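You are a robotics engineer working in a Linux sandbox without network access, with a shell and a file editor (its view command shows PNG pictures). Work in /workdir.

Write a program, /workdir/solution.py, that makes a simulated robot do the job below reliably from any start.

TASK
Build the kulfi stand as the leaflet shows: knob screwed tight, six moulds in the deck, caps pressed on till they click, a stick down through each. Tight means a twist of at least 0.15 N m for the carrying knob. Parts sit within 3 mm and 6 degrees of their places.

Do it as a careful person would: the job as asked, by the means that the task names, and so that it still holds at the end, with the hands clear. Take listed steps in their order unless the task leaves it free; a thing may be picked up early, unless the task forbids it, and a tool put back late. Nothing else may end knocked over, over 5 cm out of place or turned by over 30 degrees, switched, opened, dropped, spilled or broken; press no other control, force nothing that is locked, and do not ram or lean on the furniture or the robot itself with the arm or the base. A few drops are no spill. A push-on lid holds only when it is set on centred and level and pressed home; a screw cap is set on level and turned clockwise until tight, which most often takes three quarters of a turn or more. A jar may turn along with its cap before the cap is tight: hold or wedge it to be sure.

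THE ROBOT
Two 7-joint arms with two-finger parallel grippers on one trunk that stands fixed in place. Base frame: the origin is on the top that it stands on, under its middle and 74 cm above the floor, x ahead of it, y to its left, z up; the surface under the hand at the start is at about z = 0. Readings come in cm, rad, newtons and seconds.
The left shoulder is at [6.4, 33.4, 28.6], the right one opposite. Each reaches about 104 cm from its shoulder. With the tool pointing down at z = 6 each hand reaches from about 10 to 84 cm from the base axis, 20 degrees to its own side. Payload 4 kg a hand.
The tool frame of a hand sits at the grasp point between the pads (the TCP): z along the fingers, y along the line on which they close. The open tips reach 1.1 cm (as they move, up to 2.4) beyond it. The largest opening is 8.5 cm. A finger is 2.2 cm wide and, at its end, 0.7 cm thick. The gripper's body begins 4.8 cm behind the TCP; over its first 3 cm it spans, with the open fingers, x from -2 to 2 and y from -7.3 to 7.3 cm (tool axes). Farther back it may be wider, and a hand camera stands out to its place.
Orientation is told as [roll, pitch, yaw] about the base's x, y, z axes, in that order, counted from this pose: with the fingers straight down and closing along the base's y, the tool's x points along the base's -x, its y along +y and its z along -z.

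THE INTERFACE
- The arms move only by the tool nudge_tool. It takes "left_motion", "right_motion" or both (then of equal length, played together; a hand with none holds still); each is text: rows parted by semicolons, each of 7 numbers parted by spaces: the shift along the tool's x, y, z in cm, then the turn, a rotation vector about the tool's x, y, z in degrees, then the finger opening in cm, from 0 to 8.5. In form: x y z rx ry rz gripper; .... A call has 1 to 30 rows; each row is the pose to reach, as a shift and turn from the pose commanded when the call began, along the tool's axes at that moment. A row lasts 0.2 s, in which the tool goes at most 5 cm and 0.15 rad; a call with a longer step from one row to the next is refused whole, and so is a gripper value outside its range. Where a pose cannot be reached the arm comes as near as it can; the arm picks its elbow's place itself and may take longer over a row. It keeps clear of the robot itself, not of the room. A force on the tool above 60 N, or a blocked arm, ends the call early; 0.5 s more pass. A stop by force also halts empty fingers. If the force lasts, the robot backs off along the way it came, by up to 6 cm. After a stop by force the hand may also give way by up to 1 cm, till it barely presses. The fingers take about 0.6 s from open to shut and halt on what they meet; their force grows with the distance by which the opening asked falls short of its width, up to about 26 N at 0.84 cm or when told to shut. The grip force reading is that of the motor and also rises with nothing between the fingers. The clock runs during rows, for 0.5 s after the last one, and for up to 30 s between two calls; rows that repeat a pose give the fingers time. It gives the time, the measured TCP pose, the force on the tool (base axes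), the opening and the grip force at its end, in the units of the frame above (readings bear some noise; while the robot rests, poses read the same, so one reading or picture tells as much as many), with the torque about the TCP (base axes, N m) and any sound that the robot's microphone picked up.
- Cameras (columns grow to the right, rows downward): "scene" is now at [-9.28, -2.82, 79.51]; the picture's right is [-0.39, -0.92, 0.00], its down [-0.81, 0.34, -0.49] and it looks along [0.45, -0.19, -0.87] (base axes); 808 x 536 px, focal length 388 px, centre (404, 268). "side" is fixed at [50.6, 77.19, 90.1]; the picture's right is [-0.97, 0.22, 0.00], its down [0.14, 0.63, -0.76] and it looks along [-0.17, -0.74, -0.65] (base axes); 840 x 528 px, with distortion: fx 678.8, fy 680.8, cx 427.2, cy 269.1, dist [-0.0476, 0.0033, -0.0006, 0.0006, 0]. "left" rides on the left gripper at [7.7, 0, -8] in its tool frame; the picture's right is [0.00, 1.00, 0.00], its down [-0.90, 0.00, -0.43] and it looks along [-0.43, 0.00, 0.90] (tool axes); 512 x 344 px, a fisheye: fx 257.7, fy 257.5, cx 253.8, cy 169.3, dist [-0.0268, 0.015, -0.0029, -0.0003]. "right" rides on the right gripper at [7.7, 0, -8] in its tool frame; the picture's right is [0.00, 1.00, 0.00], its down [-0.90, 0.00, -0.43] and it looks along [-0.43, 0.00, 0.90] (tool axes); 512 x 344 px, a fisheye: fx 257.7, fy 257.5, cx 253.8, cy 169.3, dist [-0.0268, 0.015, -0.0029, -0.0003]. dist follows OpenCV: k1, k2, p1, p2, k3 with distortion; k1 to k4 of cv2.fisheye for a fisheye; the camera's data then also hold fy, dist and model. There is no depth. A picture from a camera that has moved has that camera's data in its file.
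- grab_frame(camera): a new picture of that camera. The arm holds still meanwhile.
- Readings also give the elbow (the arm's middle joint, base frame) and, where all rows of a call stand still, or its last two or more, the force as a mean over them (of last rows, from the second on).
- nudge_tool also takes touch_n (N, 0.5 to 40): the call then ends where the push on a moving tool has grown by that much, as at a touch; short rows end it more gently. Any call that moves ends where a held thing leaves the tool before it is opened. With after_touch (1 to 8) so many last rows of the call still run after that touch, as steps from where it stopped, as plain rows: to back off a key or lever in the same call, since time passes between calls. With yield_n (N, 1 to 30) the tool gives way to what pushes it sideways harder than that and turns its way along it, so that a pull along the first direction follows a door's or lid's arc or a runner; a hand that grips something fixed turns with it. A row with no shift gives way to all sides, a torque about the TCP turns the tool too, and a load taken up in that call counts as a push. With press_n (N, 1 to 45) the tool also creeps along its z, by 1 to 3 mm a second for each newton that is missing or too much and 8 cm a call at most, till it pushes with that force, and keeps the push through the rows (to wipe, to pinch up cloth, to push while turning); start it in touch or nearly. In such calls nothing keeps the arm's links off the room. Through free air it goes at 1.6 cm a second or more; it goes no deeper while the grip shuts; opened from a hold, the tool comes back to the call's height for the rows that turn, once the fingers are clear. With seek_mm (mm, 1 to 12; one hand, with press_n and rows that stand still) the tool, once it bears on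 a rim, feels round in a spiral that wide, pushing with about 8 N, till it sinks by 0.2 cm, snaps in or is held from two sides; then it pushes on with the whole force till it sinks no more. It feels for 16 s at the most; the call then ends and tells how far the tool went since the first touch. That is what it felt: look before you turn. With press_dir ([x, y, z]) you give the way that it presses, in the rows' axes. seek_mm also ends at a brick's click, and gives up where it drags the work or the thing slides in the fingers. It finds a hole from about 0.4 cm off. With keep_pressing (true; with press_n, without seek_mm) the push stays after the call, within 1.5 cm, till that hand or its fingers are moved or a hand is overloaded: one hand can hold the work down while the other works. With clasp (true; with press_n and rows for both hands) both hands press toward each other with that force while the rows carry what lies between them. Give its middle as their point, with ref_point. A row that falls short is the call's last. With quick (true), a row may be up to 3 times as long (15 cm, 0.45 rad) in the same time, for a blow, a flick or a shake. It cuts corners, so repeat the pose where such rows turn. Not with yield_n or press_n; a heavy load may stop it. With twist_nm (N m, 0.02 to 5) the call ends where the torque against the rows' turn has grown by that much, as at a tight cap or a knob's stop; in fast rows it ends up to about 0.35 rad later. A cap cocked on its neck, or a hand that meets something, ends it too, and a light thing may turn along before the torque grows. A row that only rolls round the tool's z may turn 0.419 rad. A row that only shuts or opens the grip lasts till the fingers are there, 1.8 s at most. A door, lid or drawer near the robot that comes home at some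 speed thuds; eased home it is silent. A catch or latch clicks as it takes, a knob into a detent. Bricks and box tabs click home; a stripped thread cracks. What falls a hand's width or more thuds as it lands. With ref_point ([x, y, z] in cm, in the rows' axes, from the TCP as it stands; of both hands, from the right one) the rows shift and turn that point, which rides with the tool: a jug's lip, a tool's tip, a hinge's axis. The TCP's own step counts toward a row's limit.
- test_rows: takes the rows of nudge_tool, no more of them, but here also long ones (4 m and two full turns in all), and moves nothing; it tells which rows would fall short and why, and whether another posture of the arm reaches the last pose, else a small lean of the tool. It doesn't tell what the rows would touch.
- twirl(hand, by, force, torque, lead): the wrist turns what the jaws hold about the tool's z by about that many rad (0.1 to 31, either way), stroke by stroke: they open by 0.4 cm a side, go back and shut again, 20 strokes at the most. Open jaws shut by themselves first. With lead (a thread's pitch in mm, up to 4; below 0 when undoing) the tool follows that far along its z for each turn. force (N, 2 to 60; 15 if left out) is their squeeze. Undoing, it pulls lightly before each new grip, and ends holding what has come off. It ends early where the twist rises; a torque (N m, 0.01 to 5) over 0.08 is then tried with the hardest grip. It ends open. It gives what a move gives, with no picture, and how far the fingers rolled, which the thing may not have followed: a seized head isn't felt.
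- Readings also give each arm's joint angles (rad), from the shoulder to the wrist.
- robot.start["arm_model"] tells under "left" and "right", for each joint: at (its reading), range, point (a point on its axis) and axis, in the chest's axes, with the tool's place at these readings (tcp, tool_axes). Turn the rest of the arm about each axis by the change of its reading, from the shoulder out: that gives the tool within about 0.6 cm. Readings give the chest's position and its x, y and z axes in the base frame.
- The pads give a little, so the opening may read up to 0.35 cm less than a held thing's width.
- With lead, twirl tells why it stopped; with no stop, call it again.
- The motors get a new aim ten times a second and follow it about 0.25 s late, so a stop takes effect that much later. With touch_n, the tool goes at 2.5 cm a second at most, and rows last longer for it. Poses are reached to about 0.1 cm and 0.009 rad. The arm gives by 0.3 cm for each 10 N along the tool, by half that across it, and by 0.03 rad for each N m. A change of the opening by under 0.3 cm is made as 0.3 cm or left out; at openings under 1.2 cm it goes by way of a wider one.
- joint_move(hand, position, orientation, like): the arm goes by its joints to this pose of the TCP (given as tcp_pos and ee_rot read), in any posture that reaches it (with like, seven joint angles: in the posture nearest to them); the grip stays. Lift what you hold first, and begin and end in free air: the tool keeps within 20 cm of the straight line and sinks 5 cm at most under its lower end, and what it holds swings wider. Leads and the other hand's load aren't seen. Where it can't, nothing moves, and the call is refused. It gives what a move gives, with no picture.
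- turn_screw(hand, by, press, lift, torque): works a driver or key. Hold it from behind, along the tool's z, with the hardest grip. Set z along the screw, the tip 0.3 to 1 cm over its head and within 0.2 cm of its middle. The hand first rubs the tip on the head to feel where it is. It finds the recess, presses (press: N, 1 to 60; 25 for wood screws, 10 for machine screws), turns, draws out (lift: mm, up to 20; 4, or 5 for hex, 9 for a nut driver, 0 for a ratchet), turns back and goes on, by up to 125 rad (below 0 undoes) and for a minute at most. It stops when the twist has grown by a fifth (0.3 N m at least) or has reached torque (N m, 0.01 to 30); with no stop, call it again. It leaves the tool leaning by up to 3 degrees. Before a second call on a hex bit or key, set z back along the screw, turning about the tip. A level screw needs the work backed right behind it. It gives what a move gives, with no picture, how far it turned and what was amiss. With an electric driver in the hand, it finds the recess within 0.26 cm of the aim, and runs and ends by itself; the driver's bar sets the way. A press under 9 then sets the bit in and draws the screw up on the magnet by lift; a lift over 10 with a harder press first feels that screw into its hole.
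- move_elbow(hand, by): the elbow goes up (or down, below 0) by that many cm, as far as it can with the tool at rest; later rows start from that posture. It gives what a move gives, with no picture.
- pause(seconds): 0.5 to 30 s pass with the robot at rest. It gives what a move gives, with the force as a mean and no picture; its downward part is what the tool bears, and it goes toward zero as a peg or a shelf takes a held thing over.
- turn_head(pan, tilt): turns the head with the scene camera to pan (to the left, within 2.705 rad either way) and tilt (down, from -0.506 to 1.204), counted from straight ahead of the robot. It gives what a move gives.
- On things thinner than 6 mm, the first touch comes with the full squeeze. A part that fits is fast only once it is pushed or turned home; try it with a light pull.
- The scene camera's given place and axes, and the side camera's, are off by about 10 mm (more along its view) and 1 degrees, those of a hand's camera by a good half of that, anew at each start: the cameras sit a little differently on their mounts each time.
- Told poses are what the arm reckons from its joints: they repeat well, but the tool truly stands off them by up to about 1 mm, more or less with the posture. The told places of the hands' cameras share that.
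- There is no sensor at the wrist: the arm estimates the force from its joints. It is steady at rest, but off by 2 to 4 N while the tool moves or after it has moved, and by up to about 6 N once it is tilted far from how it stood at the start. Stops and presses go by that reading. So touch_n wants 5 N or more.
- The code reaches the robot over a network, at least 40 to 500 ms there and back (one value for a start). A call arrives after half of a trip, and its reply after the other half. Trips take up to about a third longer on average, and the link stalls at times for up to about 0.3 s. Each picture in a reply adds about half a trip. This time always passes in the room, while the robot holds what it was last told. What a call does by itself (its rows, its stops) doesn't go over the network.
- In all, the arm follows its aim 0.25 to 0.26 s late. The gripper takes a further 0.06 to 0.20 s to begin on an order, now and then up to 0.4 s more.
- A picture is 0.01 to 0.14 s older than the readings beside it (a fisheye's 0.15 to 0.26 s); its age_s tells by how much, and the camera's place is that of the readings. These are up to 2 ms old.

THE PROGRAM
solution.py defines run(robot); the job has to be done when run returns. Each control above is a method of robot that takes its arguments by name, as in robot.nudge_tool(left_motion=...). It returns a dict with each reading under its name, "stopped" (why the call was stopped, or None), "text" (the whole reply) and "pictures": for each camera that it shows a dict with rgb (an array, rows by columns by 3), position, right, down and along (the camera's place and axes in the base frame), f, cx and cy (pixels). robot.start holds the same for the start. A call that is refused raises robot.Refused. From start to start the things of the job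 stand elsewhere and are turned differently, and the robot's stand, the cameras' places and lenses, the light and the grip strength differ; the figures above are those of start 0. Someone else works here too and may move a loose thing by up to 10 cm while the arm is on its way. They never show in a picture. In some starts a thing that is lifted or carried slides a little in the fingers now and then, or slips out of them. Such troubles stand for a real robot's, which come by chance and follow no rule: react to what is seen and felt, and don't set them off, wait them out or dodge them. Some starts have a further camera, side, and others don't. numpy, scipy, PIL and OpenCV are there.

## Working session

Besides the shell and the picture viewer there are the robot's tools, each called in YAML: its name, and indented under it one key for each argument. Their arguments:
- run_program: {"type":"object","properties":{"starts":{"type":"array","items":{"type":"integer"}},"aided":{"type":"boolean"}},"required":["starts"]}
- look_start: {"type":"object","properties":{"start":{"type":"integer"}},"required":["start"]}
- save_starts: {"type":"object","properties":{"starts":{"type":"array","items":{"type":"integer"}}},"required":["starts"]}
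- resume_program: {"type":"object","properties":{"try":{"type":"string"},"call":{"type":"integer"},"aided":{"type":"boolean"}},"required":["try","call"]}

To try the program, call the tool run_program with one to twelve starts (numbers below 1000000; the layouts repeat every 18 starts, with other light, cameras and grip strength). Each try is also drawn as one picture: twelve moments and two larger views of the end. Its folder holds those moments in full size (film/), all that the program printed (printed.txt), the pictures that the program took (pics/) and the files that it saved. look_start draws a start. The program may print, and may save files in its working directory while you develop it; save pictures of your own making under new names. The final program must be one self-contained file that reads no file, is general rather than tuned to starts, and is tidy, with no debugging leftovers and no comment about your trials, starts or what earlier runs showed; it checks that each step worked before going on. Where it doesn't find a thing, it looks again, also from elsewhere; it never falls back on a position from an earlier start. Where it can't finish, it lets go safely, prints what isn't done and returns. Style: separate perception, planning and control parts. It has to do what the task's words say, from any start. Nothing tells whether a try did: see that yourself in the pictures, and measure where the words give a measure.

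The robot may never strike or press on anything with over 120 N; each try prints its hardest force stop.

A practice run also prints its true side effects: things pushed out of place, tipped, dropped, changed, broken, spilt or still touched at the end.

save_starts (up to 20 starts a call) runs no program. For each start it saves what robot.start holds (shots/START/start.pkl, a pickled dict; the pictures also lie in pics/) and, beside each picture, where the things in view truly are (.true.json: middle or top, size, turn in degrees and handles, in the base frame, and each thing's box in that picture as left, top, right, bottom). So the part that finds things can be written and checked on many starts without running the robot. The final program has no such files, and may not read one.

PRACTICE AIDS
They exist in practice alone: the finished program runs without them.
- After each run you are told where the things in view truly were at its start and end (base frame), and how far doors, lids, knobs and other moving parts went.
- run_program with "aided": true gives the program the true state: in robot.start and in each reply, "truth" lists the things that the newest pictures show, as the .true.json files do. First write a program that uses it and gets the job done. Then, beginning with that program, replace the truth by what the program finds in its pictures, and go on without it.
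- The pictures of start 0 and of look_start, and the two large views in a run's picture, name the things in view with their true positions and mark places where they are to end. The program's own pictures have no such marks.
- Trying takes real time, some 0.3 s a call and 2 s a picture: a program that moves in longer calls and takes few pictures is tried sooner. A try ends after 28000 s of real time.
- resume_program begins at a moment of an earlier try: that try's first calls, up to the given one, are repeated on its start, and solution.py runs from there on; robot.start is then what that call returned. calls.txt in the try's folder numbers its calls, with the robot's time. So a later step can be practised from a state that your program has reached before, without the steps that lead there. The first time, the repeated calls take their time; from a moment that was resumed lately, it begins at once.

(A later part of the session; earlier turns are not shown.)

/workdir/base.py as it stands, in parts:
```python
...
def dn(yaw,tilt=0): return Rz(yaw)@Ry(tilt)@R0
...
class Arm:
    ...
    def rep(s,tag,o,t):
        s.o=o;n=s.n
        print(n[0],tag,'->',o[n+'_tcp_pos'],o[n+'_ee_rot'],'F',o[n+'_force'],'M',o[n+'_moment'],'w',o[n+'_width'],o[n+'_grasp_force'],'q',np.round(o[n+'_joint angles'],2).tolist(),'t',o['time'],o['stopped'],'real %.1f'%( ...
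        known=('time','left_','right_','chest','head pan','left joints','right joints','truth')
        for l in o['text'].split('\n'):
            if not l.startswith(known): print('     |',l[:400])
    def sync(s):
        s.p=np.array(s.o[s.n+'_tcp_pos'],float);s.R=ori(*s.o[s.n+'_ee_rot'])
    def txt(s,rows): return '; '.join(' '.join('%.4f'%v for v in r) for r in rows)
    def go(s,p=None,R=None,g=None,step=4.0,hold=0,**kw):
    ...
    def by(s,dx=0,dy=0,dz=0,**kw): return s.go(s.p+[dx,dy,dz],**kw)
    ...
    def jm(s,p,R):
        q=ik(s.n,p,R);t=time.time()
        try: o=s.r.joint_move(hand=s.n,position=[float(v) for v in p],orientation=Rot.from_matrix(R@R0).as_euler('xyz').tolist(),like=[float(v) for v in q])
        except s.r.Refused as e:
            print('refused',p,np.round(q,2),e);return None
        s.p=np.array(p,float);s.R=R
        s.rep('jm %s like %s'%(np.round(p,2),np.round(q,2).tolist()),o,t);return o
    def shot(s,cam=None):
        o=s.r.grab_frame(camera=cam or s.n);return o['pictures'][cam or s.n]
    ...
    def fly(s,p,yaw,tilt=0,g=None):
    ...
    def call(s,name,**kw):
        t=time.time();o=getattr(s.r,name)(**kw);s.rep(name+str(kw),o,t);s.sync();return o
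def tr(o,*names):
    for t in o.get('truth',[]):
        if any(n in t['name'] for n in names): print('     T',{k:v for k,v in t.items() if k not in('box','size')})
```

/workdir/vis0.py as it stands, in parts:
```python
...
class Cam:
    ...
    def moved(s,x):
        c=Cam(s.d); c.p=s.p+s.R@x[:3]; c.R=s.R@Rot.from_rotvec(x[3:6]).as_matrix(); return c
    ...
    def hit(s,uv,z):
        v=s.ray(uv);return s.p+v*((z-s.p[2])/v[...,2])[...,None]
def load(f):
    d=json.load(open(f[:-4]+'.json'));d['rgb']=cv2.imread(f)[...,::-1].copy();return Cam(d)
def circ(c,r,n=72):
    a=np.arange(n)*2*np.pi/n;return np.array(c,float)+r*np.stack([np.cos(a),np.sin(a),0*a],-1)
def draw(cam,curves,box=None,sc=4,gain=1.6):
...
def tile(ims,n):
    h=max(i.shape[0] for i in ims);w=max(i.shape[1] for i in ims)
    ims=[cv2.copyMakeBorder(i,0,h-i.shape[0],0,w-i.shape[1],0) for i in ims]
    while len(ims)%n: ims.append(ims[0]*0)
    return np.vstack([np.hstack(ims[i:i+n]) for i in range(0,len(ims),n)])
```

```bash
cd /workdir; cat runs/005_start0/printed.txt | cut -c1-260 | sed 's/ real.*//' | head -42; tail -3 runs/005_start0/calls.txt
```

```text
l fly [30. 40. 30.] -> [29.97, 40.03, 30.04] [-0.007, -0.005, 1.002] F [-1.2, -0.3, 0.5] M [-0.06, -0.27, 0.18] w 8.51 0.0 q [0.16, -0.15, 0.38, 2.01, 0.06, 1.26, 2.35] t 4.2 None
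r fly [ 53.86 -20.14  24.76] -> [53.81, -20.11, 24.69] [0.004, -0.004, 2.777] F [-0.7, -1.2, -0.1] M [0.08, -0.18, -0.07] w 4.03 0.0 q [0.26, 0.49, 0.01, 1.4, -0.0, 1.25, -0.62] t 8.8 None
r fly [48.64  7.25 20.  ] -> [48.57, 7.26, 19.98] [0.0, -0.005, -1.571] F [0.1, -0.5, 0.8] M [0.1, 0.0, -0.31] w 4.03 0.0 q [0.56, 0.79, -0.44, 1.09, 0.32, 1.32, 0.61] t 12.3 None
r go [48.64  7.25  2.9 ] g4  -> [48.59, 7.34, 2.94] [0.002, -0.004, -1.573] F [-0.9, 0.4, 0.7] M [-0.07, -0.28, 0.0] w 4.03 0.1 q [0.57, 0.98, -0.37, 1.29, 0.39, 0.94, 0.55] t 14.1 None
r go [48.69  7.16  2.86] g4  -> [48.63, 7.13, 2.87] [0.0, -0.003, -1.574] F [-1.1, 0.2, -0.5] M [-0.05, -0.17, 0.07] w 4.03 0.1 q [0.57, 0.98, -0.37, 1.29, 0.39, 0.94, 0.55] t 14.9 None
r go [48.7   7.28  2.89] g4  -> [48.67, 7.24, 2.85] [0.0, -0.003, -1.573] F [-0.8, -0.2, -0.6] M [-0.11, -0.19, 0.05] w 4.03 0.0 q [0.57, 0.98, -0.37, 1.29, 0.39, 0.94, 0.55] t 15.8 None
r go [48.7   7.28  2.89] g0  -> [48.67, 7.21, 2.86] [0.0, -0.003, -1.566] F [-0.7, -1.1, 0.9] M [0.15, -0.21, 0.02] w 2.27 25.6 q [0.57, 0.98, -0.37, 1.29, 0.39, 0.94, 0.56] t 17.2 None
r go [48.64  7.25 16.  ] g0  -> [48.56, 7.27, 15.97] [0.0, -0.003, -1.566] F [-0.8, -0.1, -0.9] M [0.04, -0.14, 0.02] w 2.27 25.6 q [0.56, 0.82, -0.42, 1.16, 0.32, 1.22, 0.61] t 19.4 None
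r fly [ 37.8 -23.   12.5] -> [37.74, -22.96, 12.58] [0.002, -0.002, -1.566] F [-0.7, 0.0, -1.8] M [0.02, -0.15, -0.09] w 2.27 25.7 q [-0.07, 0.38, -0.48, 2.13, 0.28, 0.69, 0.98] t 22.2 None
r go [ 37.86 -23.04  12.42] g0  -> [37.85, -23.06, 12.46] [0.0, -0.003, -1.566] F [0.4, -0.4, -1.4] M [0.05, -0.04, -0.03] w 2.27 25.6 q [-0.07, 0.39, -0.48, 2.13, 0.28, 0.69, 0.98] t 23.1 None
r go [ 37.81 -22.98  12.46] g0  -> [37.75, -23.03, 12.46] [0.0, -0.004, -1.564] F [0.7, -0.5, -1.8] M [0.1, -0.01, -0.07] w 2.27 26.0 q [-0.07, 0.39, -0.48, 2.13, 0.28, 0.69, 0.98] t 23.9 None
r go [ 37.86 -22.95  12.5 ] g0  -> [37.79, -22.92, 12.53] [0.0, -0.004, -1.564] F [-0.5, 0.3, -1.2] M [-0.04, -0.23, -0.04] w 2.27 26.2 q [-0.07, 0.39, -0.48, 2.13, 0.28, 0.69, 0.98] t 24.7 None
r go [ 37.87 -23.03  12.47] g0  -> [37.86, -23.05, 12.46] [0.0, -0.003, -1.565] F [0.2, 0.3, -0.7] M [0.01, -0.1, -0.09] w 2.27 25.8 q [-0.07, 0.39, -0.48, 2.13, 0.28, 0.69, 0.98] t 25.6 None
     T {'name': 'six-hole deck', 'centre': [37.9, -23.0, 10.7], 'yaw': -91.0, 'tilt': 0, 'foot_top_z': [9.6, 11.8]}
r go [ 37.8 -23.    7.5] g0 {'touch_n': 6} -> [37.76, -23.04, 8.26] [0.0, -0.004, -1.564] F [0.0, 0.1, 1.2] M [0.07, 0.15, -0.04] w 2.27 25.8 q [-0.0, 0.48, -0.41, 2.18, 0.37, 0.55, 0.9] t 28.5 stopped in row 2 (right hand): the force on the tool changed by as
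     | stopped in row 2 (right hand): the force on the tool changed by as much as was asked; the commanded pose now lies on the row's line, as far along as the tool got
     T {'name': 'kulfi stand base', 'centre': [37.8, -23.0, 4.4], 'yaw': -90.0, 'tilt': 0, 'foot_top_z': [0.0, 8.8]}
     T {'name': 'six-hole deck', 'centre': [37.8, -23.0, 6.5], 'yaw': -91.0, 'tilt': 0, 'foot_top_z': [5.4, 7.6]}
r pause{'seconds': 0.5} -> [37.79, -23.04, 8.26] [0.0, -0.004, -1.564] F [0.2, 0.1, 0.9] M [0.07, 0.17, -0.04] w 2.27 26.2 q [-0.0, 0.48, -0.41, 2.18, 0.37, 0.55, 0.9] t 29.8 None
r go [ 37.79 -23.04   8.26] g4  -> [37.79, -23.04, 8.26] [0.0, -0.003, -1.572] F [0.5, 0.2, 0.4] M [0.01, 0.15, -0.03] w 4.03 0.0 q [-0.0, 0.48, -0.4, 2.18, 0.36, 0.55, 0.89] t 31.1 None
r go [ 37.79 -23.04  18.26] g4  -> [37.77, -23.05, 18.3] [0.001, 0.0, -1.572] F [0.7, -0.9, 0.1] M [0.2, 0.15, 0.05] w 4.03 0.0 q [-0.14, 0.27, -0.54, 2.04, 0.18, 0.88, 1.08] t 32.3 None
     T {'name': 'kulfi stand base', 'centre': [37.8, -23.0, 4.4], 'yaw': -90.0, 'tilt': 0, 'foot_top_z': [0.0, 8.8]}
     T {'name': 'six-hole deck', 'centre': [37.8, -23.0, 6.5], 'yaw': -92.0, 'tilt': 0, 'foot_top_z': [5.4, 7.6]}
r fly [ 41.85 -32.84  16.85] -> [41.83, -32.89, 16.79] [-0.001, -0.007, 1.948] F [-0.5, -0.3, 0.7] M [0.02, -0.17, 0.11] w 5.06 0.0 q [0.09, 0.3, 0.12, 2.0, -0.06, 0.84, -1.13] t 37.1 None
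r fly [ 42.8 -39.5  16. ] -> [42.79, -39.49, 15.94] [0.002, -0.004, 0.291] F [-0.1, 0.2, 0.3] M [0.02, -0.11, -0.13] w 5.06 0.0 q [0.23, 0.37, 0.54, 1.99, -0.25, 0.85, -2.41] t 40.2 None
     T {'name': 'carrying knob', 'centre': [42.8, -39.5, 1.4], 'yaw': -77.0, 'tilt': 0, 'foot_top_z': [0.0, 2.8]}
r go [ 42.8 -39.5   3.1] g5  -> [42.68, -39.53, 3.01] [0.0, -0.002, 0.295] F [0.3, 0.5, 1.4] M [0.04, 0.01, -0.06] w 5.06 0.1 q [0.06, 0.64, 0.33, 2.11, -0.46, 0.46, -2.22] t 42.0 None
r go [ 42.92 -39.47   3.19] g5  -> [42.82, -39.48, 3.15] [0.0, -0.004, 0.295] F [0.2, 0.7, 0.8] M [0.09, 0.03, -0.03] w 5.06 0.0 q [0.06, 0.64, 0.34, 2.11, -0.46, 0.46, -2.22] t 42.8 None
r go [ 42.92 -39.47   3.19] g0  -> [42.85, -39.4, 3.08] [0.002, 0.0, 0.295] F [-0.2, -1.0, -0.4] M [0.22, -0.04, -0.03] w 3.01 26.0 q [0.07, 0.64, 0.34, 2.11, -0.46, 0.47, -2.22] t 44.0 None
r go [ 42.92 -39.47  16.19] g0  -> [42.84, -39.49, 16.13] [0.002, 0.0, 0.295] F [0.1, -0.1, -1.4] M [-0.02, -0.06, -0.08] w 3.01 25.7 q [0.24, 0.37, 0.54, 1.98, -0.25, 0.86, -2.4] t 45.8 None
r fly [ 41.26 -30.47  14.3 ] -> [41.21, -30.45, 14.32] [-0.002, 0.002, 3.056] F [-0.5, -1.7, 0.5] M [0.37, -0.14, -0.02] w 3.01 25.6 q [-0.07, 0.34, -0.17, 2.05, 0.08, 0.75, -0.24] t 50.6 None
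r fly [ 37.8 -23.   12.5] -> [37.8, -23.04, 12.46] [0.005, 0.002, -0.604] F [0.3, 0.1, 0.6] M [-0.08, -0.2, -0.08] w 3.01 25.7 q [-0.35, 0.49, -0.87, 2.12, 0.55, 0.76, 1.67] t 55.0 None
     T {'name': 'carrying knob', 'centre': [37.8, -23.0, 10.8], 'yaw': -129.0, 'tilt': 0, 'foot_top_z': [9.4, 12.2]}
r go [ 37.8 -23.   10. ] g0 {'touch_n': 6} -> [37.81, -22.98, 11.43] [0.005, 0.002, -0.608] F [-0.5, -0.5, 1.2] M [0.01, -0.25, -0.02] w 3.01 25.7 q [-0.33, 0.51, -0.84, 2.14, 0.58, 0.73, 1.64] t 56.7 stopped in row 1 (right hand): the force on the tool change
     | stopped in row 1 (right hand): the force on the tool changed by as much as was asked; the commanded pose now lies on the row's line, as far along as the tool got
     T {'name': 'kulfi stand base', 'centre': [37.8, -23.0, 4.4], 'yaw': -90.0, 'tilt': 0, 'foot_top_z': [0.0, 8.8]}
     T {'name': 'six-hole deck', 'centre': [37.8, -23.0, 6.5], 'yaw': -91.0, 'tilt': 0, 'foot_top_z': [5.4, 7.6]}
     T {'name': 'carrying knob', 'centre': [37.8, -23.0, 9.8], 'yaw': -129.0, 'tilt': 0, 'foot_top_z': [8.4, 11.2]}
36 55.1 s grab_frame
37 56.7 s nudge_tool
38 56.8 s grab_frame
```

```bash
cd /workdir; sed -i "s/if not l.startswith(known): print/if not l.startswith(known) and not l.startswith('stopped in'): print/; s/o\['stopped'\],'real %.1f'%(time.time()-t))/(o['stopped'] or '')[:90])/" base.py; cat base.py > solution.py; cat >> solution.py <<'E'
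def run(robot):
    L=Arm(robot,'left');A=Arm(robot,'right');A.g=0
    for k in range(3):
        o=A.call('twirl',hand='right',by=20,force=26,torque=0.25,lead=1.25);A.g=min(8.5,o['right_width'])
        A.go();A.shot();tr(A.o,'deck','base','knob')
E
tail -2 runs/005_start0/calls.txt
```

```text
37 56.7 s nudge_tool
38 56.8 s grab_frame
```

resume_program:
  try: "005_start0"
  call: 37
  aided: true

```text
start 0: the program ran to its end; ended at 241 s after 9 calls; force stops 0; side effects: none; picture: runs/006_start0/film.png
truly, at the start (base frame, cm): kulfi stand base middle [37.8, -23.0, 4.4], turned -90.0 degrees; six-hole deck middle [48.6, 7.3, 1.1], turned -91.0 degrees; kulfi mould middle [7.6, -13.6, 4.3], turned -83.0 degrees; bamboo stick middle [47.2, -48.8, 7.4], turned 85.0 degrees; kulfi mould middle [47.4, -6.7, 4.3], turned -73.0 degrees; bamboo stick middle [46.8, -53.3, 7.4], turned 85.0 degrees; kulfi mould middle [9.5, 3.3, 4.3], turned 13.0 degrees; bamboo stick middle [46.4, -57.8, 7.4], turned 85.0 degrees; kulfi mould middle [32.0, 1.2, 4.3], turned -90.0 degrees; bamboo stick middle [51.2, -49.2, 7.4], turned 85.0 degrees; kulfi mould middle [39.9, -9.3, 4.3], turned 159.0 degrees; bamboo stick middle [50.8, -53.6, 7.4], turned 85.0 degrees; kulfi mould middle [25.9, -3.1, 4.3], turned -86.0 degrees; bamboo stick middle [50.4, -58.1, 7.4], turned 85.0 degrees; carrying knob middle [42.8, -39.5, 1.4], turned -77.0 degrees; mould cap middle [15.2, -24.1, 1.0], turned 163.0 degrees
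truly, at the end (base frame, cm): kulfi stand base middle [37.8, -23.0, 4.4], turned -90.0 degrees; six-hole deck middle [37.8, -23.0, 6.5], turned -92.0 degrees; kulfi mould middle [7.6, -13.6, 4.3], turned -83.0 degrees; bamboo stick middle [47.2, -48.8, 7.4], turned 85.0 degrees; kulfi mould middle [47.4, -6.7, 4.3], turned -73.0 degrees; bamboo stick middle [46.8, -53.3, 7.4], turned 85.0 degrees; kulfi mould middle [9.5, 3.3, 4.3], turned 13.0 degrees; bamboo stick middle [46.4, -57.8, 7.4], turned 85.0 degrees; kulfi mould middle [32.0, 1.2, 4.3], turned -90.0 degrees; bamboo stick middle [51.2, -49.2, 7.4], turned 85.0 degrees; kulfi mould middle [39.9, -9.3, 4.3], turned 159.0 degrees; bamboo stick middle [50.8, -53.6, 7.4], turned 85.0 degrees; kulfi mould middle [25.9, -3.1, 4.3], turned -86.0 degrees; bamboo stick middle [50.4, -58.1, 7.4], turned 85.0 degrees; carrying knob middle [37.8, -23.0, 9.0], turned -157.0 degrees; mould cap middle [15.2, -24.1, 1.0], turned 163.0 degrees
37.84, -22.96, 11.14] [-0.003, -0.01, 0.263] F [0.0, 0.8, -0.3] M [-0.14, 0.0, 0.01] w 4.48 0.0 q [0.9, 0.44, 0.78, 2.19, -0.49, 0.68, -2.65] t 124.6 
     | fingers rolled: 17.977
     | strokes: 6
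r go [ 37.84 -22.96  11.14] g4.48  -> [37.84, -22.96, 11.14] [-0.003, -0.01, 0.263] F [0.2, 0.5, -0.1] M [-0.09, -0.01, -0.02] w 4.48 0.1 q [0.9, 0.44, 0.78, 2.19, -0.49, 0.68, -2.65] t 125.4 
     T {'name': 'kulfi stand base', 'centre': [37.8, -23.0, 4.4], 'yaw': -90.0, 'tilt': 0, 'foot_top_z': [0.0, 8.8]}
     T {'name': 'six-hole deck', 'centre': [37.8, -23.0, 6.5], 'yaw': -91.0, 'tilt': 0, 'foot_top_z': [5.4, 7.6]}
     T {'name': 'carrying knob', 'centre': [37.8, -23.0, 9.4], 'yaw': -80.0, 'tilt': 0, 'foot_top_z': [8.0, 10.8]}
r twirl{'hand': 'right', 'by': 20, 'force': 26, 'torque': 0.25, 'lead': 1.25} -> [37.76, -22.97, 10.85] [-0.01, -0.007, -0.62] F [-0.1, -0.1, 1.5] M [0.1, -0.17, -0.16] w 4.48 0.0 q [1.22, 0.77, 1.39, 2.19, -0.91, 1.02, -3.06] t 188.1 
     | fingers rolled: 13.439
     | strokes: 5
r go [ 37.76 -22.97  10.85] g4.48  -> [37.76, -22.97, 10.85] [-0.01, -0.007, -0.62] F [-0.3, -0.2, 1.7] M [0.1, -0.18, -0.17] w 4.48 0.1 q [1.22, 0.77, 1.39, 2.19, -0.91, 1.02, -3.06] t 188.9 
     T {'name': 'kulfi stand base', 'centre': [37.8, -23.0, 4.4], 'yaw': -90.0, 'tilt': 0, 'foot_top_z': [0.0, 8.8]}
     T {'name': 'six-hole deck', 'centre': [37.8, -23.0, 6.5], 'yaw': -92.0, 'tilt': 0, 'foot_top_z': [5.4, 7.6]}
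     T {'name': 'carrying knob', 'centre': [37.8, -23.0, 9.1], 'yaw': -131.0, 'tilt': 0, 'foot_top_z': [7.7, 10.5]}
r twirl{'hand': 'right', 'by': 20, 'force': 26, 'torque': 0.25, 'lead': 1.25} -> [37.76, -22.98, 10.68] [0.005, 0.01, 2.224] F [-0.5, -0.7, 0.3] M [0.0, -0.29, -0.03] w 4.51 0.0 q [0.74, 0.41, 0.55, 2.18, -0.34, 0.64, -0.87] t 240.4 the twist at the wrist rose to the torque asked for
     | fingers rolled: 6.51
     | strokes: 5
     | stopped: the twist at the wrist rose to the torque asked for
r go [ 37.76 -22.98  10.68] g4.51  -> [37.76, -22.98, 10.68] [0.005, 0.01, 2.224] F [-0.7, -0.9, 0.3] M [0.02, -0.31, -0.02] w 4.51 0.1 q [0.74, 0.41, 0.55, 2.18, -0.34, 0.64, -0.87] t 241.2 
     T {'name': 'kulfi stand base', 'centre': [37.8, -23.0, 4.4], 'yaw': -90.0, 'tilt': 0, 'foot_top_z': [0.0, 8.8]}
     T {'name': 'six-hole deck', 'centre': [37.8, -23.0, 6.5], 'yaw': -92.0, 'tilt': 0, 'foot_top_z': [5.4, 7.6]}
     T {'name': 'carrying knob', 'centre': [37.8, -23.0, 9.0], 'yaw': -157.0, 'tilt': 0, 'foot_top_z': [7.6, 10.4]}
```

```bash
cd /workdir; cat >> base.py <<'E'
def yaws(o): return [(t['name'][-4:],t['yaw'],t['foot_top_z'][0]) for t in o.get('truth',[]) if t['name'][-4:] in('base','deck','knob')]
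def roll(A,ang,dz=0,g=None,step=.41,hold=0,**kw):
    g=A.g if g is None else g;n=int(np.ceil(abs(ang)/step));t=time.time()
    rows=[[0,0,dz*k/n,0,0,np.degrees(ang*k/n),g] for k in range(1,n+1)];rows+=[rows[-1]]*hold
    o=A.r.nudge_tool(**{A.n+'_motion':A.txt(rows)},**kw);A.g=g;A.rep('roll %.2f %s'%(ang,kw or ''),o,t);A.sync();print('      ',yaws(o));return o
E
cat base.py > solution.py; cat >> solution.py <<'E'
def run(robot):
    L=Arm(robot,'left');A=Arm(robot,'right');A.shot()
    A.go(g=0,hold=2)
    for k in range(7): roll(A,.04,hold=2)
    for k in range(12): roll(A,-.04,hold=2)
    roll(A,-1.5)
    roll(A,2.5,twist_nm=.3)
    A.call('pause',seconds=.5)
    A.go(g=4.5)
    roll(A,-3)
    roll(A,3)
    roll(A,-3,dz=-.05)
    roll(A,3,dz=.05)
E
tail -1 runs/006_start0/calls.txt
```

```text
46 241.3 s grab_frame
```

resume_program:
  try: "006_start0"
  call: 45
  aided: true

```text
start 0: the program ran to its end; ended at 284 s after 29 calls; force stops 0; side effects: none; picture: runs/007_start0/film.png
truly, at the start (base frame, cm): kulfi stand base middle [37.8, -23.0, 4.4], turned -90.0 degrees; six-hole deck middle [48.6, 7.3, 1.1], turned -91.0 degrees; kulfi mould middle [7.6, -13.6, 4.3], turned -83.0 degrees; bamboo stick middle [47.2, -48.8, 7.4], turned 85.0 degrees; kulfi mould middle [47.4, -6.7, 4.3], turned -73.0 degrees; bamboo stick middle [46.8, -53.3, 7.4], turned 85.0 degrees; kulfi mould middle [9.5, 3.3, 4.3], turned 13.0 degrees; bamboo stick middle [46.4, -57.8, 7.4], turned 85.0 degrees; kulfi mould middle [32.0, 1.2, 4.3], turned -90.0 degrees; bamboo stick middle [51.2, -49.2, 7.4], turned 85.0 degrees; kulfi mould middle [39.9, -9.3, 4.3], turned 159.0 degrees; bamboo stick middle [50.8, -53.6, 7.4], turned 85.0 degrees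; kulfi mould middle [25.9, -3.1, 4.3], turned -86.0 degrees; bamboo stick middle [50.4, -58.1, 7.4], turned 85.0 degrees; carrying knob middle [42.8, -39.5, 1.4], turned -77.0 degrees; mould cap middle [15.2, -24.1, 1.0], turned 163.0 degrees
truly, at the end (base frame, cm): kulfi stand base middle [37.7, -22.9, 4.4], turned -97.0 degrees; six-hole deck middle [37.7, -22.9, 6.5], turned -98.0 degrees; kulfi mould middle [7.6, -13.6, 4.3], turned -83.0 degrees; bamboo stick middle [47.2, -48.8, 7.4], turned 85.0 degrees; kulfi mould middle [47.4, -6.7, 4.3], turned -73.0 degrees; bamboo stick middle [46.8, -53.3, 7.4], turned 85.0 degrees; kulfi mould middle [9.5, 3.3, 4.3], turned 13.0 degrees; bamboo stick middle [46.4, -57.8, 7.4], turned 85.0 degrees; kulfi mould middle [32.0, 1.2, 4.3], turned -90.0 degrees; bamboo stick middle [51.2, -49.2, 7.4], turned 85.0 degrees; kulfi mould middle [39.9, -9.3, 4.3], turned 159.0 degrees; bamboo stick middle [50.8, -53.6, 7.4], turned 85.0 degrees; kulfi mould middle [25.9, -3.1, 4.3], turned -86.0 degrees; bamboo stick middle [50.4, -58.1, 7.4], turned 85.0 degrees; carrying knob middle [37.7, -22.9, 9.0], turned -166.0 degrees; mould cap middle [15.2, -24.1, 1.0], turned 163.0 degrees
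91.0, 0.0), ('deck', -93.0, 5.4), ('knob', -153.0, 7.6)]
r roll -0.04  -> [37.71, -23.02, 10.66] [0.007, 0.01, 2.38] F [-0.6, -1.0, -0.1] M [0.26, -0.29, -0.38] w 2.91 26.3 q [0.7, 0.4, 0.5, 2.18, -0.3, 0.62, -0.75] t 265.2 
       [('base', -91.0, 0.0), ('deck', -93.0, 5.4), ('knob', -151.0, 7.6)]
r roll -0.04  -> [37.71, -23.03, 10.66] [0.005, 0.01, 2.417] F [-0.5, 0.4, 0.7] M [0.14, -0.3, -0.25] w 2.91 25.7 q [0.69, 0.4, 0.49, 2.18, -0.3, 0.62, -0.72] t 266.4 
       [('base', -91.0, 0.0), ('deck', -93.0, 5.4), ('knob', -148.0, 7.6)]
r roll -1.50  -> [37.71, -23.04, 10.69] [0.014, -0.007, -2.358] F [-1.2, -1.7, 1.0] M [0.02, -0.11, -0.04] w 2.91 25.7 q [-0.19, 0.48, -0.67, 2.15, 0.5, 0.67, -0.04] t 268.1 
       [('base', -91.0, 0.0), ('deck', -93.0, 5.4), ('knob', -62.0, 7.6)]
r roll 2.50 {'twist_nm': 0.3} -> [37.74, -22.92, 10.65] [-0.002, 0.007, 2.066] F [0.6, 0.4, 0.3] M [-0.3, -0.1, -0.36] w 2.88 25.9 q [0.83, 0.43, 0.68, 2.18, -0.44, 0.65, -0.92] t 270.4 stopped in row 7 (right hand): the torque grew by the amount asked; the commanded pose is 
       [('base', -97.0, 0.0), ('deck', -99.0, 5.4), ('knob', -166.0, 7.6)]
r pause{'seconds': 0.5} -> [37.72, -22.92, 10.65] [-0.002, 0.007, 2.072] F [2.5, 1.3, 0.6] M [-0.26, 0.02, -0.14] w 2.88 25.6 q [0.82, 0.43, 0.68, 2.19, -0.44, 0.65, -0.91] t 271.5 
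r go [ 37.72 -22.92  10.65] g4.5  -> [37.72, -22.92, 10.65] [-0.002, 0.007, 2.072] F [1.2, -0.6, 0.7] M [-0.06, 0.06, -0.13] w 4.51 0.0 q [0.82, 0.43, 0.68, 2.19, -0.44, 0.65, -0.91] t 272.5 
r roll -3.00  -> [37.79, -22.9, 10.7] [0.009, -0.003, -1.199] F [-0.3, 0.2, 0.7] M [-0.18, -0.14, -0.07] w 4.51 0.0 q [-0.53, 0.82, -1.31, 2.14, 0.99, 1.01, 0.6] t 275.3 
       [('base', -97.0, 0.0), ('deck', -98.0, 5.4), ('knob', -166.0, 7.6)]
r roll 3.00  -> [37.75, -22.88, 10.7] [-0.007, 0.005, 2.077] F [0.6, -0.8, -0.1] M [0.13, 0.02, -0.06] w 4.51 0.0 q [1.01, 0.51, 0.96, 2.19, -0.63, 0.73, -0.69] t 277.9 
       [('base', -97.0, 0.0), ('deck', -98.0, 5.4), ('knob', -166.0, 7.6)]
r roll -3.00  -> [37.74, -22.93, 10.69] [0.006, -0.005, -1.204] F [-0.1, -0.6, 0.9] M [0.03, -0.07, -0.12] w 4.51 0.1 q [-0.53, 0.81, -1.31, 2.14, 0.98, 1.01, 0.6] t 280.8 
       [('base', -97.0, 0.0), ('deck', -98.0, 5.4), ('knob', -166.0, 7.6)]
r roll 3.00  -> [37.74, -22.88, 10.66] [0.002, 0.004, 2.074] F [-0.4, -0.7, 0.7] M [0.0, -0.08, -0.08] w 4.51 0.0 q [1.0, 0.51, 0.95, 2.19, -0.62, 0.74, -0.7] t 283.4 
       [('base', -97.0, 0.0), ('deck', -98.0, 5.4), ('knob', -166.0, 7.6)]
```

```bash
cd /workdir; cat runs/007_start0/printed.txt | sed 's/ F \[[^]]*\]//' | cut -c1-200 | paste - - | sed 's/-> \[[^]]*\]//; s/  */ /g' | cut -c1-230
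```

```text
r go [ 37.77 -22.99 10.69] g0 [0.005, 0.01, 2.224] M [0.22, -0.4, 0.08] w 2.88 25.9 q [0.74, 0.41, 0.55, 2.18, -0.34, 0.64, -0.87] t 243.1 	r roll 0.04 -> [37.76, -23.0, 10.68] [0.005, 0.01, 2.194] M [-0.01, -0.24, 0.51] w 2.88 26
 [('base', -90.0, 0.0), ('deck', -92.0, 5.4), ('knob', -159.0, 7.6)]	r roll 0.04 [0.005, 0.01, 2.156] M [0.08, -0.09, 0.36] w 2.91 25.8 q [0.75, 0.42, 0.57, 2.18, -0.35, 0.64, -0.92] t 245.5 
 [('base', -90.0, 0.0), ('deck', -92.0, 5.4), ('knob', -161.0, 7.6)]	r roll 0.04 [0.005, 0.011, 2.115] M [-0.06, 0.15, 0.46] w 2.91 25.3 q [0.76, 0.42, 0.58, 2.18, -0.36, 0.64, -0.95] t 246.8 
 [('base', -91.0, 0.0), ('deck', -92.0, 5.4), ('knob', -163.0, 7.6)]	r roll 0.04 [0.005, 0.01, 2.077] M [-0.14, 0.26, 0.44] w 2.91 25.7 q [0.76, 0.42, 0.59, 2.18, -0.37, 0.64, -0.98] t 248.0 
 [('base', -91.0, 0.0), ('deck', -92.0, 5.4), ('knob', -164.0, 7.6)]	r roll 0.04 [0.003, 0.009, 2.037] M [-0.09, -0.05, 0.45] w 2.91 26.2 q [0.77, 0.42, 0.6, 2.18, -0.38, 0.64, -1.01] t 249.2 
 [('base', -91.0, 0.0), ('deck', -93.0, 5.4), ('knob', -166.0, 7.6)]	r roll 0.04 [0.005, 0.007, 1.997] M [-0.02, -0.38, 0.4] w 2.91 25.5 q [0.77, 0.42, 0.61, 2.18, -0.38, 0.65, -1.04] t 250.5 
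 [('base', -92.0, 0.0), ('deck', -93.0, 5.4), ('knob', -167.0, 7.6)]	r roll 0.04 [0.003, 0.012, 1.951] M [-0.08, -0.19, 0.5] w 2.94 25.8 q [0.79, 0.42, 0.62, 2.18, -0.39, 0.65, -1.08] t 251.7 
 [('base', -92.0, 0.0), ('deck', -93.0, 5.4), ('knob', -168.0, 7.6)]	r roll -0.04 [0.005, 0.014, 1.979] M [0.0, -0.18, 0.1] w 2.91 25.7 q [0.78, 0.42, 0.62, 2.18, -0.38, 0.65, -1.06] t 252.9 
 [('base', -92.0, 0.0), ('deck', -93.0, 5.4), ('knob', -168.0, 7.6)]	r roll -0.04 [0.005, 0.012, 2.018] M [0.25, -0.15, -0.22] w 2.91 25.9 q [0.78, 0.42, 0.61, 2.18, -0.37, 0.65, -1.03] t 254.2 
 [('base', -92.0, 0.0), ('deck', -93.0, 5.4), ('knob', -168.0, 7.6)]	r roll -0.04 [0.007, 0.012, 2.049] M [0.29, -0.41, -0.37] w 2.88 25.7 q [0.77, 0.42, 0.6, 2.18, -0.37, 0.65, -1.01] t 255.4 
 [('base', -92.0, 0.0), ('deck', -93.0, 5.4), ('knob', -167.0, 7.6)]	r roll -0.04 [0.007, 0.01, 2.094] M [0.08, -0.08, -0.49] w 2.91 25.6 q [0.76, 0.42, 0.58, 2.18, -0.36, 0.64, -0.97] t 256.6 
 [('base', -92.0, 0.0), ('deck', -93.0, 5.4), ('knob', -167.0, 7.6)]	r roll -0.04 [0.007, 0.009, 2.133] M [-0.06, 0.09, -0.54] w 2.91 26.1 q [0.75, 0.42, 0.57, 2.18, -0.35, 0.64, -0.94] t 257.8 
 [('base', -92.0, 0.0), ('deck', -93.0, 5.4), ('knob', -165.0, 7.6)]	r roll -0.04 [0.007, 0.009, 2.175] M [0.11, -0.39, -0.57] w 2.91 25.5 q [0.74, 0.41, 0.56, 2.18, -0.35, 0.64, -0.91] t 259.1 
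 [('base', -91.0, 0.0), ('deck', -93.0, 5.4), ('knob', -162.0, 7.6)]	r roll -0.04 [0.007, 0.01, 2.216] M [0.09, -0.63, -0.21] w 2.91 25.3 q [0.73, 0.41, 0.55, 2.18, -0.34, 0.64, -0.87] t 260.3 
 [('base', -91.0, 0.0), ('deck', -93.0, 5.4), ('knob', -160.0, 7.6)]	r roll -0.04 [0.007, 0.01, 2.26] M [0.17, -0.28, -0.3] w 2.91 26.4 q [0.72, 0.41, 0.53, 2.18, -0.33, 0.63, -0.84] t 261.5 
 [('base', -91.0, 0.0), ('deck', -93.0, 5.4), ('knob', -158.0, 7.6)]	r roll -0.04 [0.007, 0.011, 2.3] M [-0.05, 0.02, -0.27] w 2.91 26.1 q [0.72, 0.41, 0.52, 2.18, -0.32, 0.63, -0.81] t 262.8 
 [('base', -91.0, 0.0), ('deck', -93.0, 5.4), ('knob', -155.0, 7.6)]	r roll -0.04 [0.007, 0.01, 2.337] M [0.36, -0.41, -0.4] w 2.91 25.0 q [0.71, 0.41, 0.51, 2.18, -0.31, 0.63, -0.78] t 264.0 
 [('base', -91.0, 0.0), ('deck', -93.0, 5.4), ('knob', -153.0, 7.6)]	r roll -0.04 [0.007, 0.01, 2.38] M [0.26, -0.29, -0.38] w 2.91 26.3 q [0.7, 0.4, 0.5, 2.18, -0.3, 0.62, -0.75] t 265.2 
 [('base', -91.0, 0.0), ('deck', -93.0, 5.4), ('knob', -151.0, 7.6)]	r roll -0.04 [0.005, 0.01, 2.417] M [0.14, -0.3, -0.25] w 2.91 25.7 q [0.69, 0.4, 0.49, 2.18, -0.3, 0.62, -0.72] t 266.4 
 [('base', -91.0, 0.0), ('deck', -93.0, 5.4), ('knob', -148.0, 7.6)]	r roll -1.50 [0.014, -0.007, -2.358] M [0.02, -0.11, -0.04] w 2.91 25.7 q [-0.19, 0.48, -0.67, 2.15, 0.5, 0.67, -0.04] t 268.1 
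 [('base', -91.0, 0.0), ('deck', -93.0, 5.4), ('knob', -62.0, 7.6)]	r roll 2.50 {'twist_nm': 0.3} [-0.002, 0.007, 2.066] M [-0.3, -0.1, -0.36] w 2.88 25.9 q [0.83, 0.43, 0.68, 2.18, -0.44, 0.65, -0.92] t 270.4 stopped in row 7 (ri
 [('base', -97.0, 0.0), ('deck', -99.0, 5.4), ('knob', -166.0, 7.6)]	r pause{'seconds': 0.5} [-0.002, 0.007, 2.072] M [-0.26, 0.02, -0.14] w 2.88 25.6 q [0.82, 0.43, 0.68, 2.19, -0.44, 0.65, -0.91] t 271.5 
r go [ 37.72 -22.92 10.65] g4.5 [-0.002, 0.007, 2.072] M [-0.06, 0.06, -0.13] w 4.51 0.0 q [0.82, 0.43, 0.68, 2.19, -0.44, 0.65, -0.91] t 272.5 	r roll -3.00 -> [37.79, -22.9, 10.7] [0.009, -0.003, -1.199] M [-0.18, -0.14, -0.07] 
 [('base', -97.0, 0.0), ('deck', -98.0, 5.4), ('knob', -166.0, 7.6)]	r roll 3.00 [-0.007, 0.005, 2.077] M [0.13, 0.02, -0.06] w 4.51 0.0 q [1.01, 0.51, 0.96, 2.19, -0.63, 0.73, -0.69] t 277.9 
 [('base', -97.0, 0.0), ('deck', -98.0, 5.4), ('knob', -166.0, 7.6)]	r roll -3.00 [0.006, -0.005, -1.204] M [0.03, -0.07, -0.12] w 4.51 0.1 q [-0.53, 0.81, -1.31, 2.14, 0.98, 1.01, 0.6] t 280.8 
 [('base', -97.0, 0.0), ('deck', -98.0, 5.4), ('knob', -166.0, 7.6)]	r roll 3.00 [0.002, 0.004, 2.074] M [0.0, -0.08, -0.08] w 4.51 0.0 q [1.0, 0.51, 0.95, 2.19, -0.62, 0.74, -0.7] t 283.4 
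 [('base', -97.0, 0.0), ('deck', -98.0, 5.4), ('knob', -166.0, 7.6)]	
```

```bash
cd /workdir; cat > m2.py <<'E'
from vis0 import *
import glob
np.set_printoptions(suppress=True,linewidth=200)
X=np.load('cal_r0.npy')
L=lambda f:load('runs/'+f).moved(X)
def rev(c,prof): return [circ([c[0],c[1],z],r,max(16,int(r*14))) for r,z in prof]
ims=[]
cap=[(2.5,0),(2.5,1.0),(.75,1.0),(.75,2),(.5,2)]
for f in('004_start0/pics/047_right.png','004_start0/pics/049_right.png'):
    c=L(f);cv=rev((15.2,-24.1),cap);ims.append(draw(c,cv,sc=4 if '049' in f else 6))
c=L('004_start0/pics/047_right.png');ims.append(draw(c,rev((7.6,-13.6),[(2.2,8.5),(1.4,0)]),sc=3))
c=L('003_start0/pics/018_right.png');ims.append(draw(c,rev((42.8,-39.5),[(1.5,0),(1.5,2.8)]),sc=5))
c=L('003_start0/pics/021_right.png')
S=np.array([(47.2, -48.8), (46.8, -53.3), (46.4, -57.8), (51.2, -49.2), (50.8, -53.6), (50.4, -58.1)])
cv=[np.array([[*s,z] for z in (4,14.1)]) for s in S]
a=np.radians(-5);u=np.array([np.cos(a),np.sin(a)]);v=np.array([-u[1],u[0]])
for z in (0,4): cv.append(np.array([[*(S.mean(0)+i*4*u+j*7*v),z] for i in(-1,1) for j in(-1,1)]))
ims.append(draw(c,cv,sc=3))
fs=sorted(glob.glob('runs/005_start0/pics/*right.png'));print(fs)
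ims.append(draw(load(fs[4]),[],box=(0,0,512,344),sc=1))
cv2.imwrite('v/a.png',tile(ims,3))
c=L('003_start0/pics/026_right.png')
for uv in [(32,59),(82,124),(157,117),(268,110),(365,203),(61,220)]: print(c.hit(uv,1.0))
E
python3 m2.py
```

```text
['runs/005_start0/pics/000_right.png', 'runs/005_start0/pics/005_right.png', 'runs/005_start0/pics/010_right.png', 'runs/005_start0/pics/012_right.png', 'runs/005_start0/pics/015_right.png', 'runs/005_start0/pics/022_right.png', 'runs/005_start0/pics/024_right.png', 'runs/005_start0/pics/029_right.png', 'runs/005_start0/pics/033_right.png', 'runs/005_start0/pics/038_right.png', 'runs/005_start0/pics/040_right.png', 'runs/005_start0/pics/044_right.png', 'runs/005_start0/pics/047_right.png']
[ 13.65639656 -51.13574347   1.        ]
[ 20.13609406 -42.57343308   1.        ]
[ 17.92299323 -33.84146909   1.        ]
[ 15.18120678 -24.15302273   1.        ]
[ 21.98788016 -11.46261255   1.        ]
[ 34.69396843 -47.95592748   1.        ]
```

View /workdir/v/a.png

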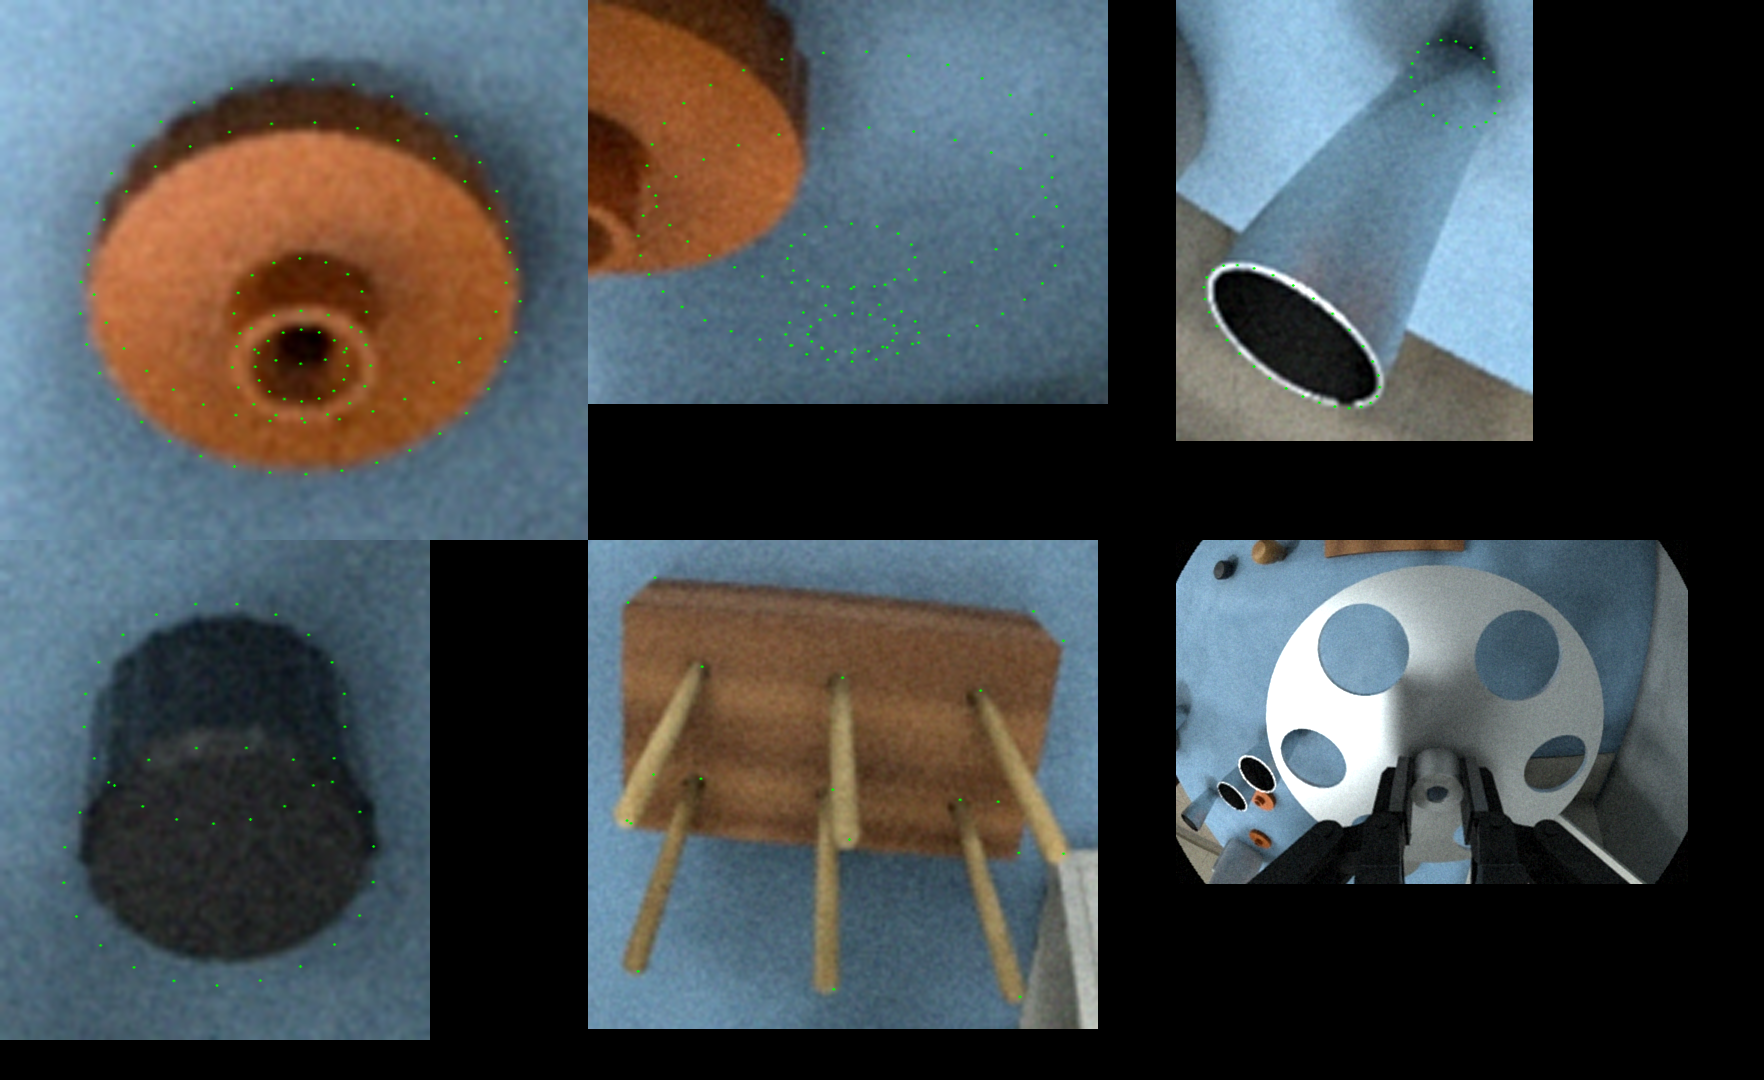

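```bash
cd /workdir; cat base.py > solution.py; cat >> solution.py <<'E'
def near(o,name,p):
    ts=[t for t in o.get('truth',[]) if name in t['name']]
    if ts:
        t=min(ts,key=lambda t:np.hypot(*(np.array(t['centre'][:2])-p[:2])));print('     T',t['name'],t['centre'],t['tilt'],t['foot_top_z'])
def run(robot):
    L=Arm(robot,'left');A=Arm(robot,'right')
    A.by(dz=10);A.jm([37.8,-23,21],dn(3.14));A.shot()
    B=np.array([37.72,-22.92])
    H=[B+6.58*np.array([np.cos(a),np.sin(a)]) for a in np.radians(-8.5+60*np.arange(6))]
    for m,k,off in (((39.9,-9.3),1,0),((32,1.2),2,0.2)):
        yaw=np.radians(-8.5+60*k+90)
        A.fly([*m,20],2.9 if k==1 else 4.0,g=6.5);A.go([*m,12]);A.shot();A.go([*m,8.8]);A.go(g=0,hold=1);A.shot();A.go([*m,22]);A.shot();near(A.o,'mould',m)
        A.fly([H[k][0]+off,H[k][1],19],yaw);A.shot();near(A.o,'mould',H[k])
        A.by(dz=-6);A.by(dz=-5,touch_n=6);near(A.o,'mould',H[k]);A.go(g=6,hold=1);near(A.o,'mould',H[k]);A.by(dz=6);A.shot();A.by(dz=5)
    for c,k,off in (((34.69,-47.96),1,0),((21.99,-11.46),2,.2)):
        yaw=np.radians(-8.5+60*k+90)
        A.fly([*c,20],2.0 if k==1 else 3.5,g=7);A.go([*c,6]);A.shot();A.go([*c,2.3]);A.go(g=0,hold=1);A.shot();A.go([*c,16]);A.shot()
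        A.fly([H[k][0]+off,H[k][1],14],yaw);A.shot()
        A.by(dz=-5,touch_n=6);A.shot();near(A.o,'mould',H[k])
        for j in range(5): A.by(dz=-.2,hold=2)
        A.shot();near(A.o,'mould',H[k])
        A.go(g=6.2,hold=1);A.by(dz=5);A.shot();A.by(dz=5)
    for c,k,off in (((47.2,-48.8),1,0),((46.8,-53.3),2,.2)):
        A.fly([*c,20],1.5,g=2.5);A.shot();A.go([*c,14.8]);A.shot();A.go(g=0,hold=1);A.shot();A.go([*c,27]);A.shot();near(A.o,'stick',c)
        A.fly([H[k][0]+off,H[k][1],26],3.0);A.shot();near(A.o,'stick',H[k])
        A.by(dz=-4,touch_n=6);A.shot();near(A.o,'stick',H[k])
        A.by(dz=-10,touch_n=10);near(A.o,'stick',H[k])
        A.go(g=2,hold=1);A.by(dz=6);A.shot();near(A.o,'stick',H[k])
E
tail -1 runs/007_start0/calls.txt
```

```text
74 283.4 s nudge_tool
```

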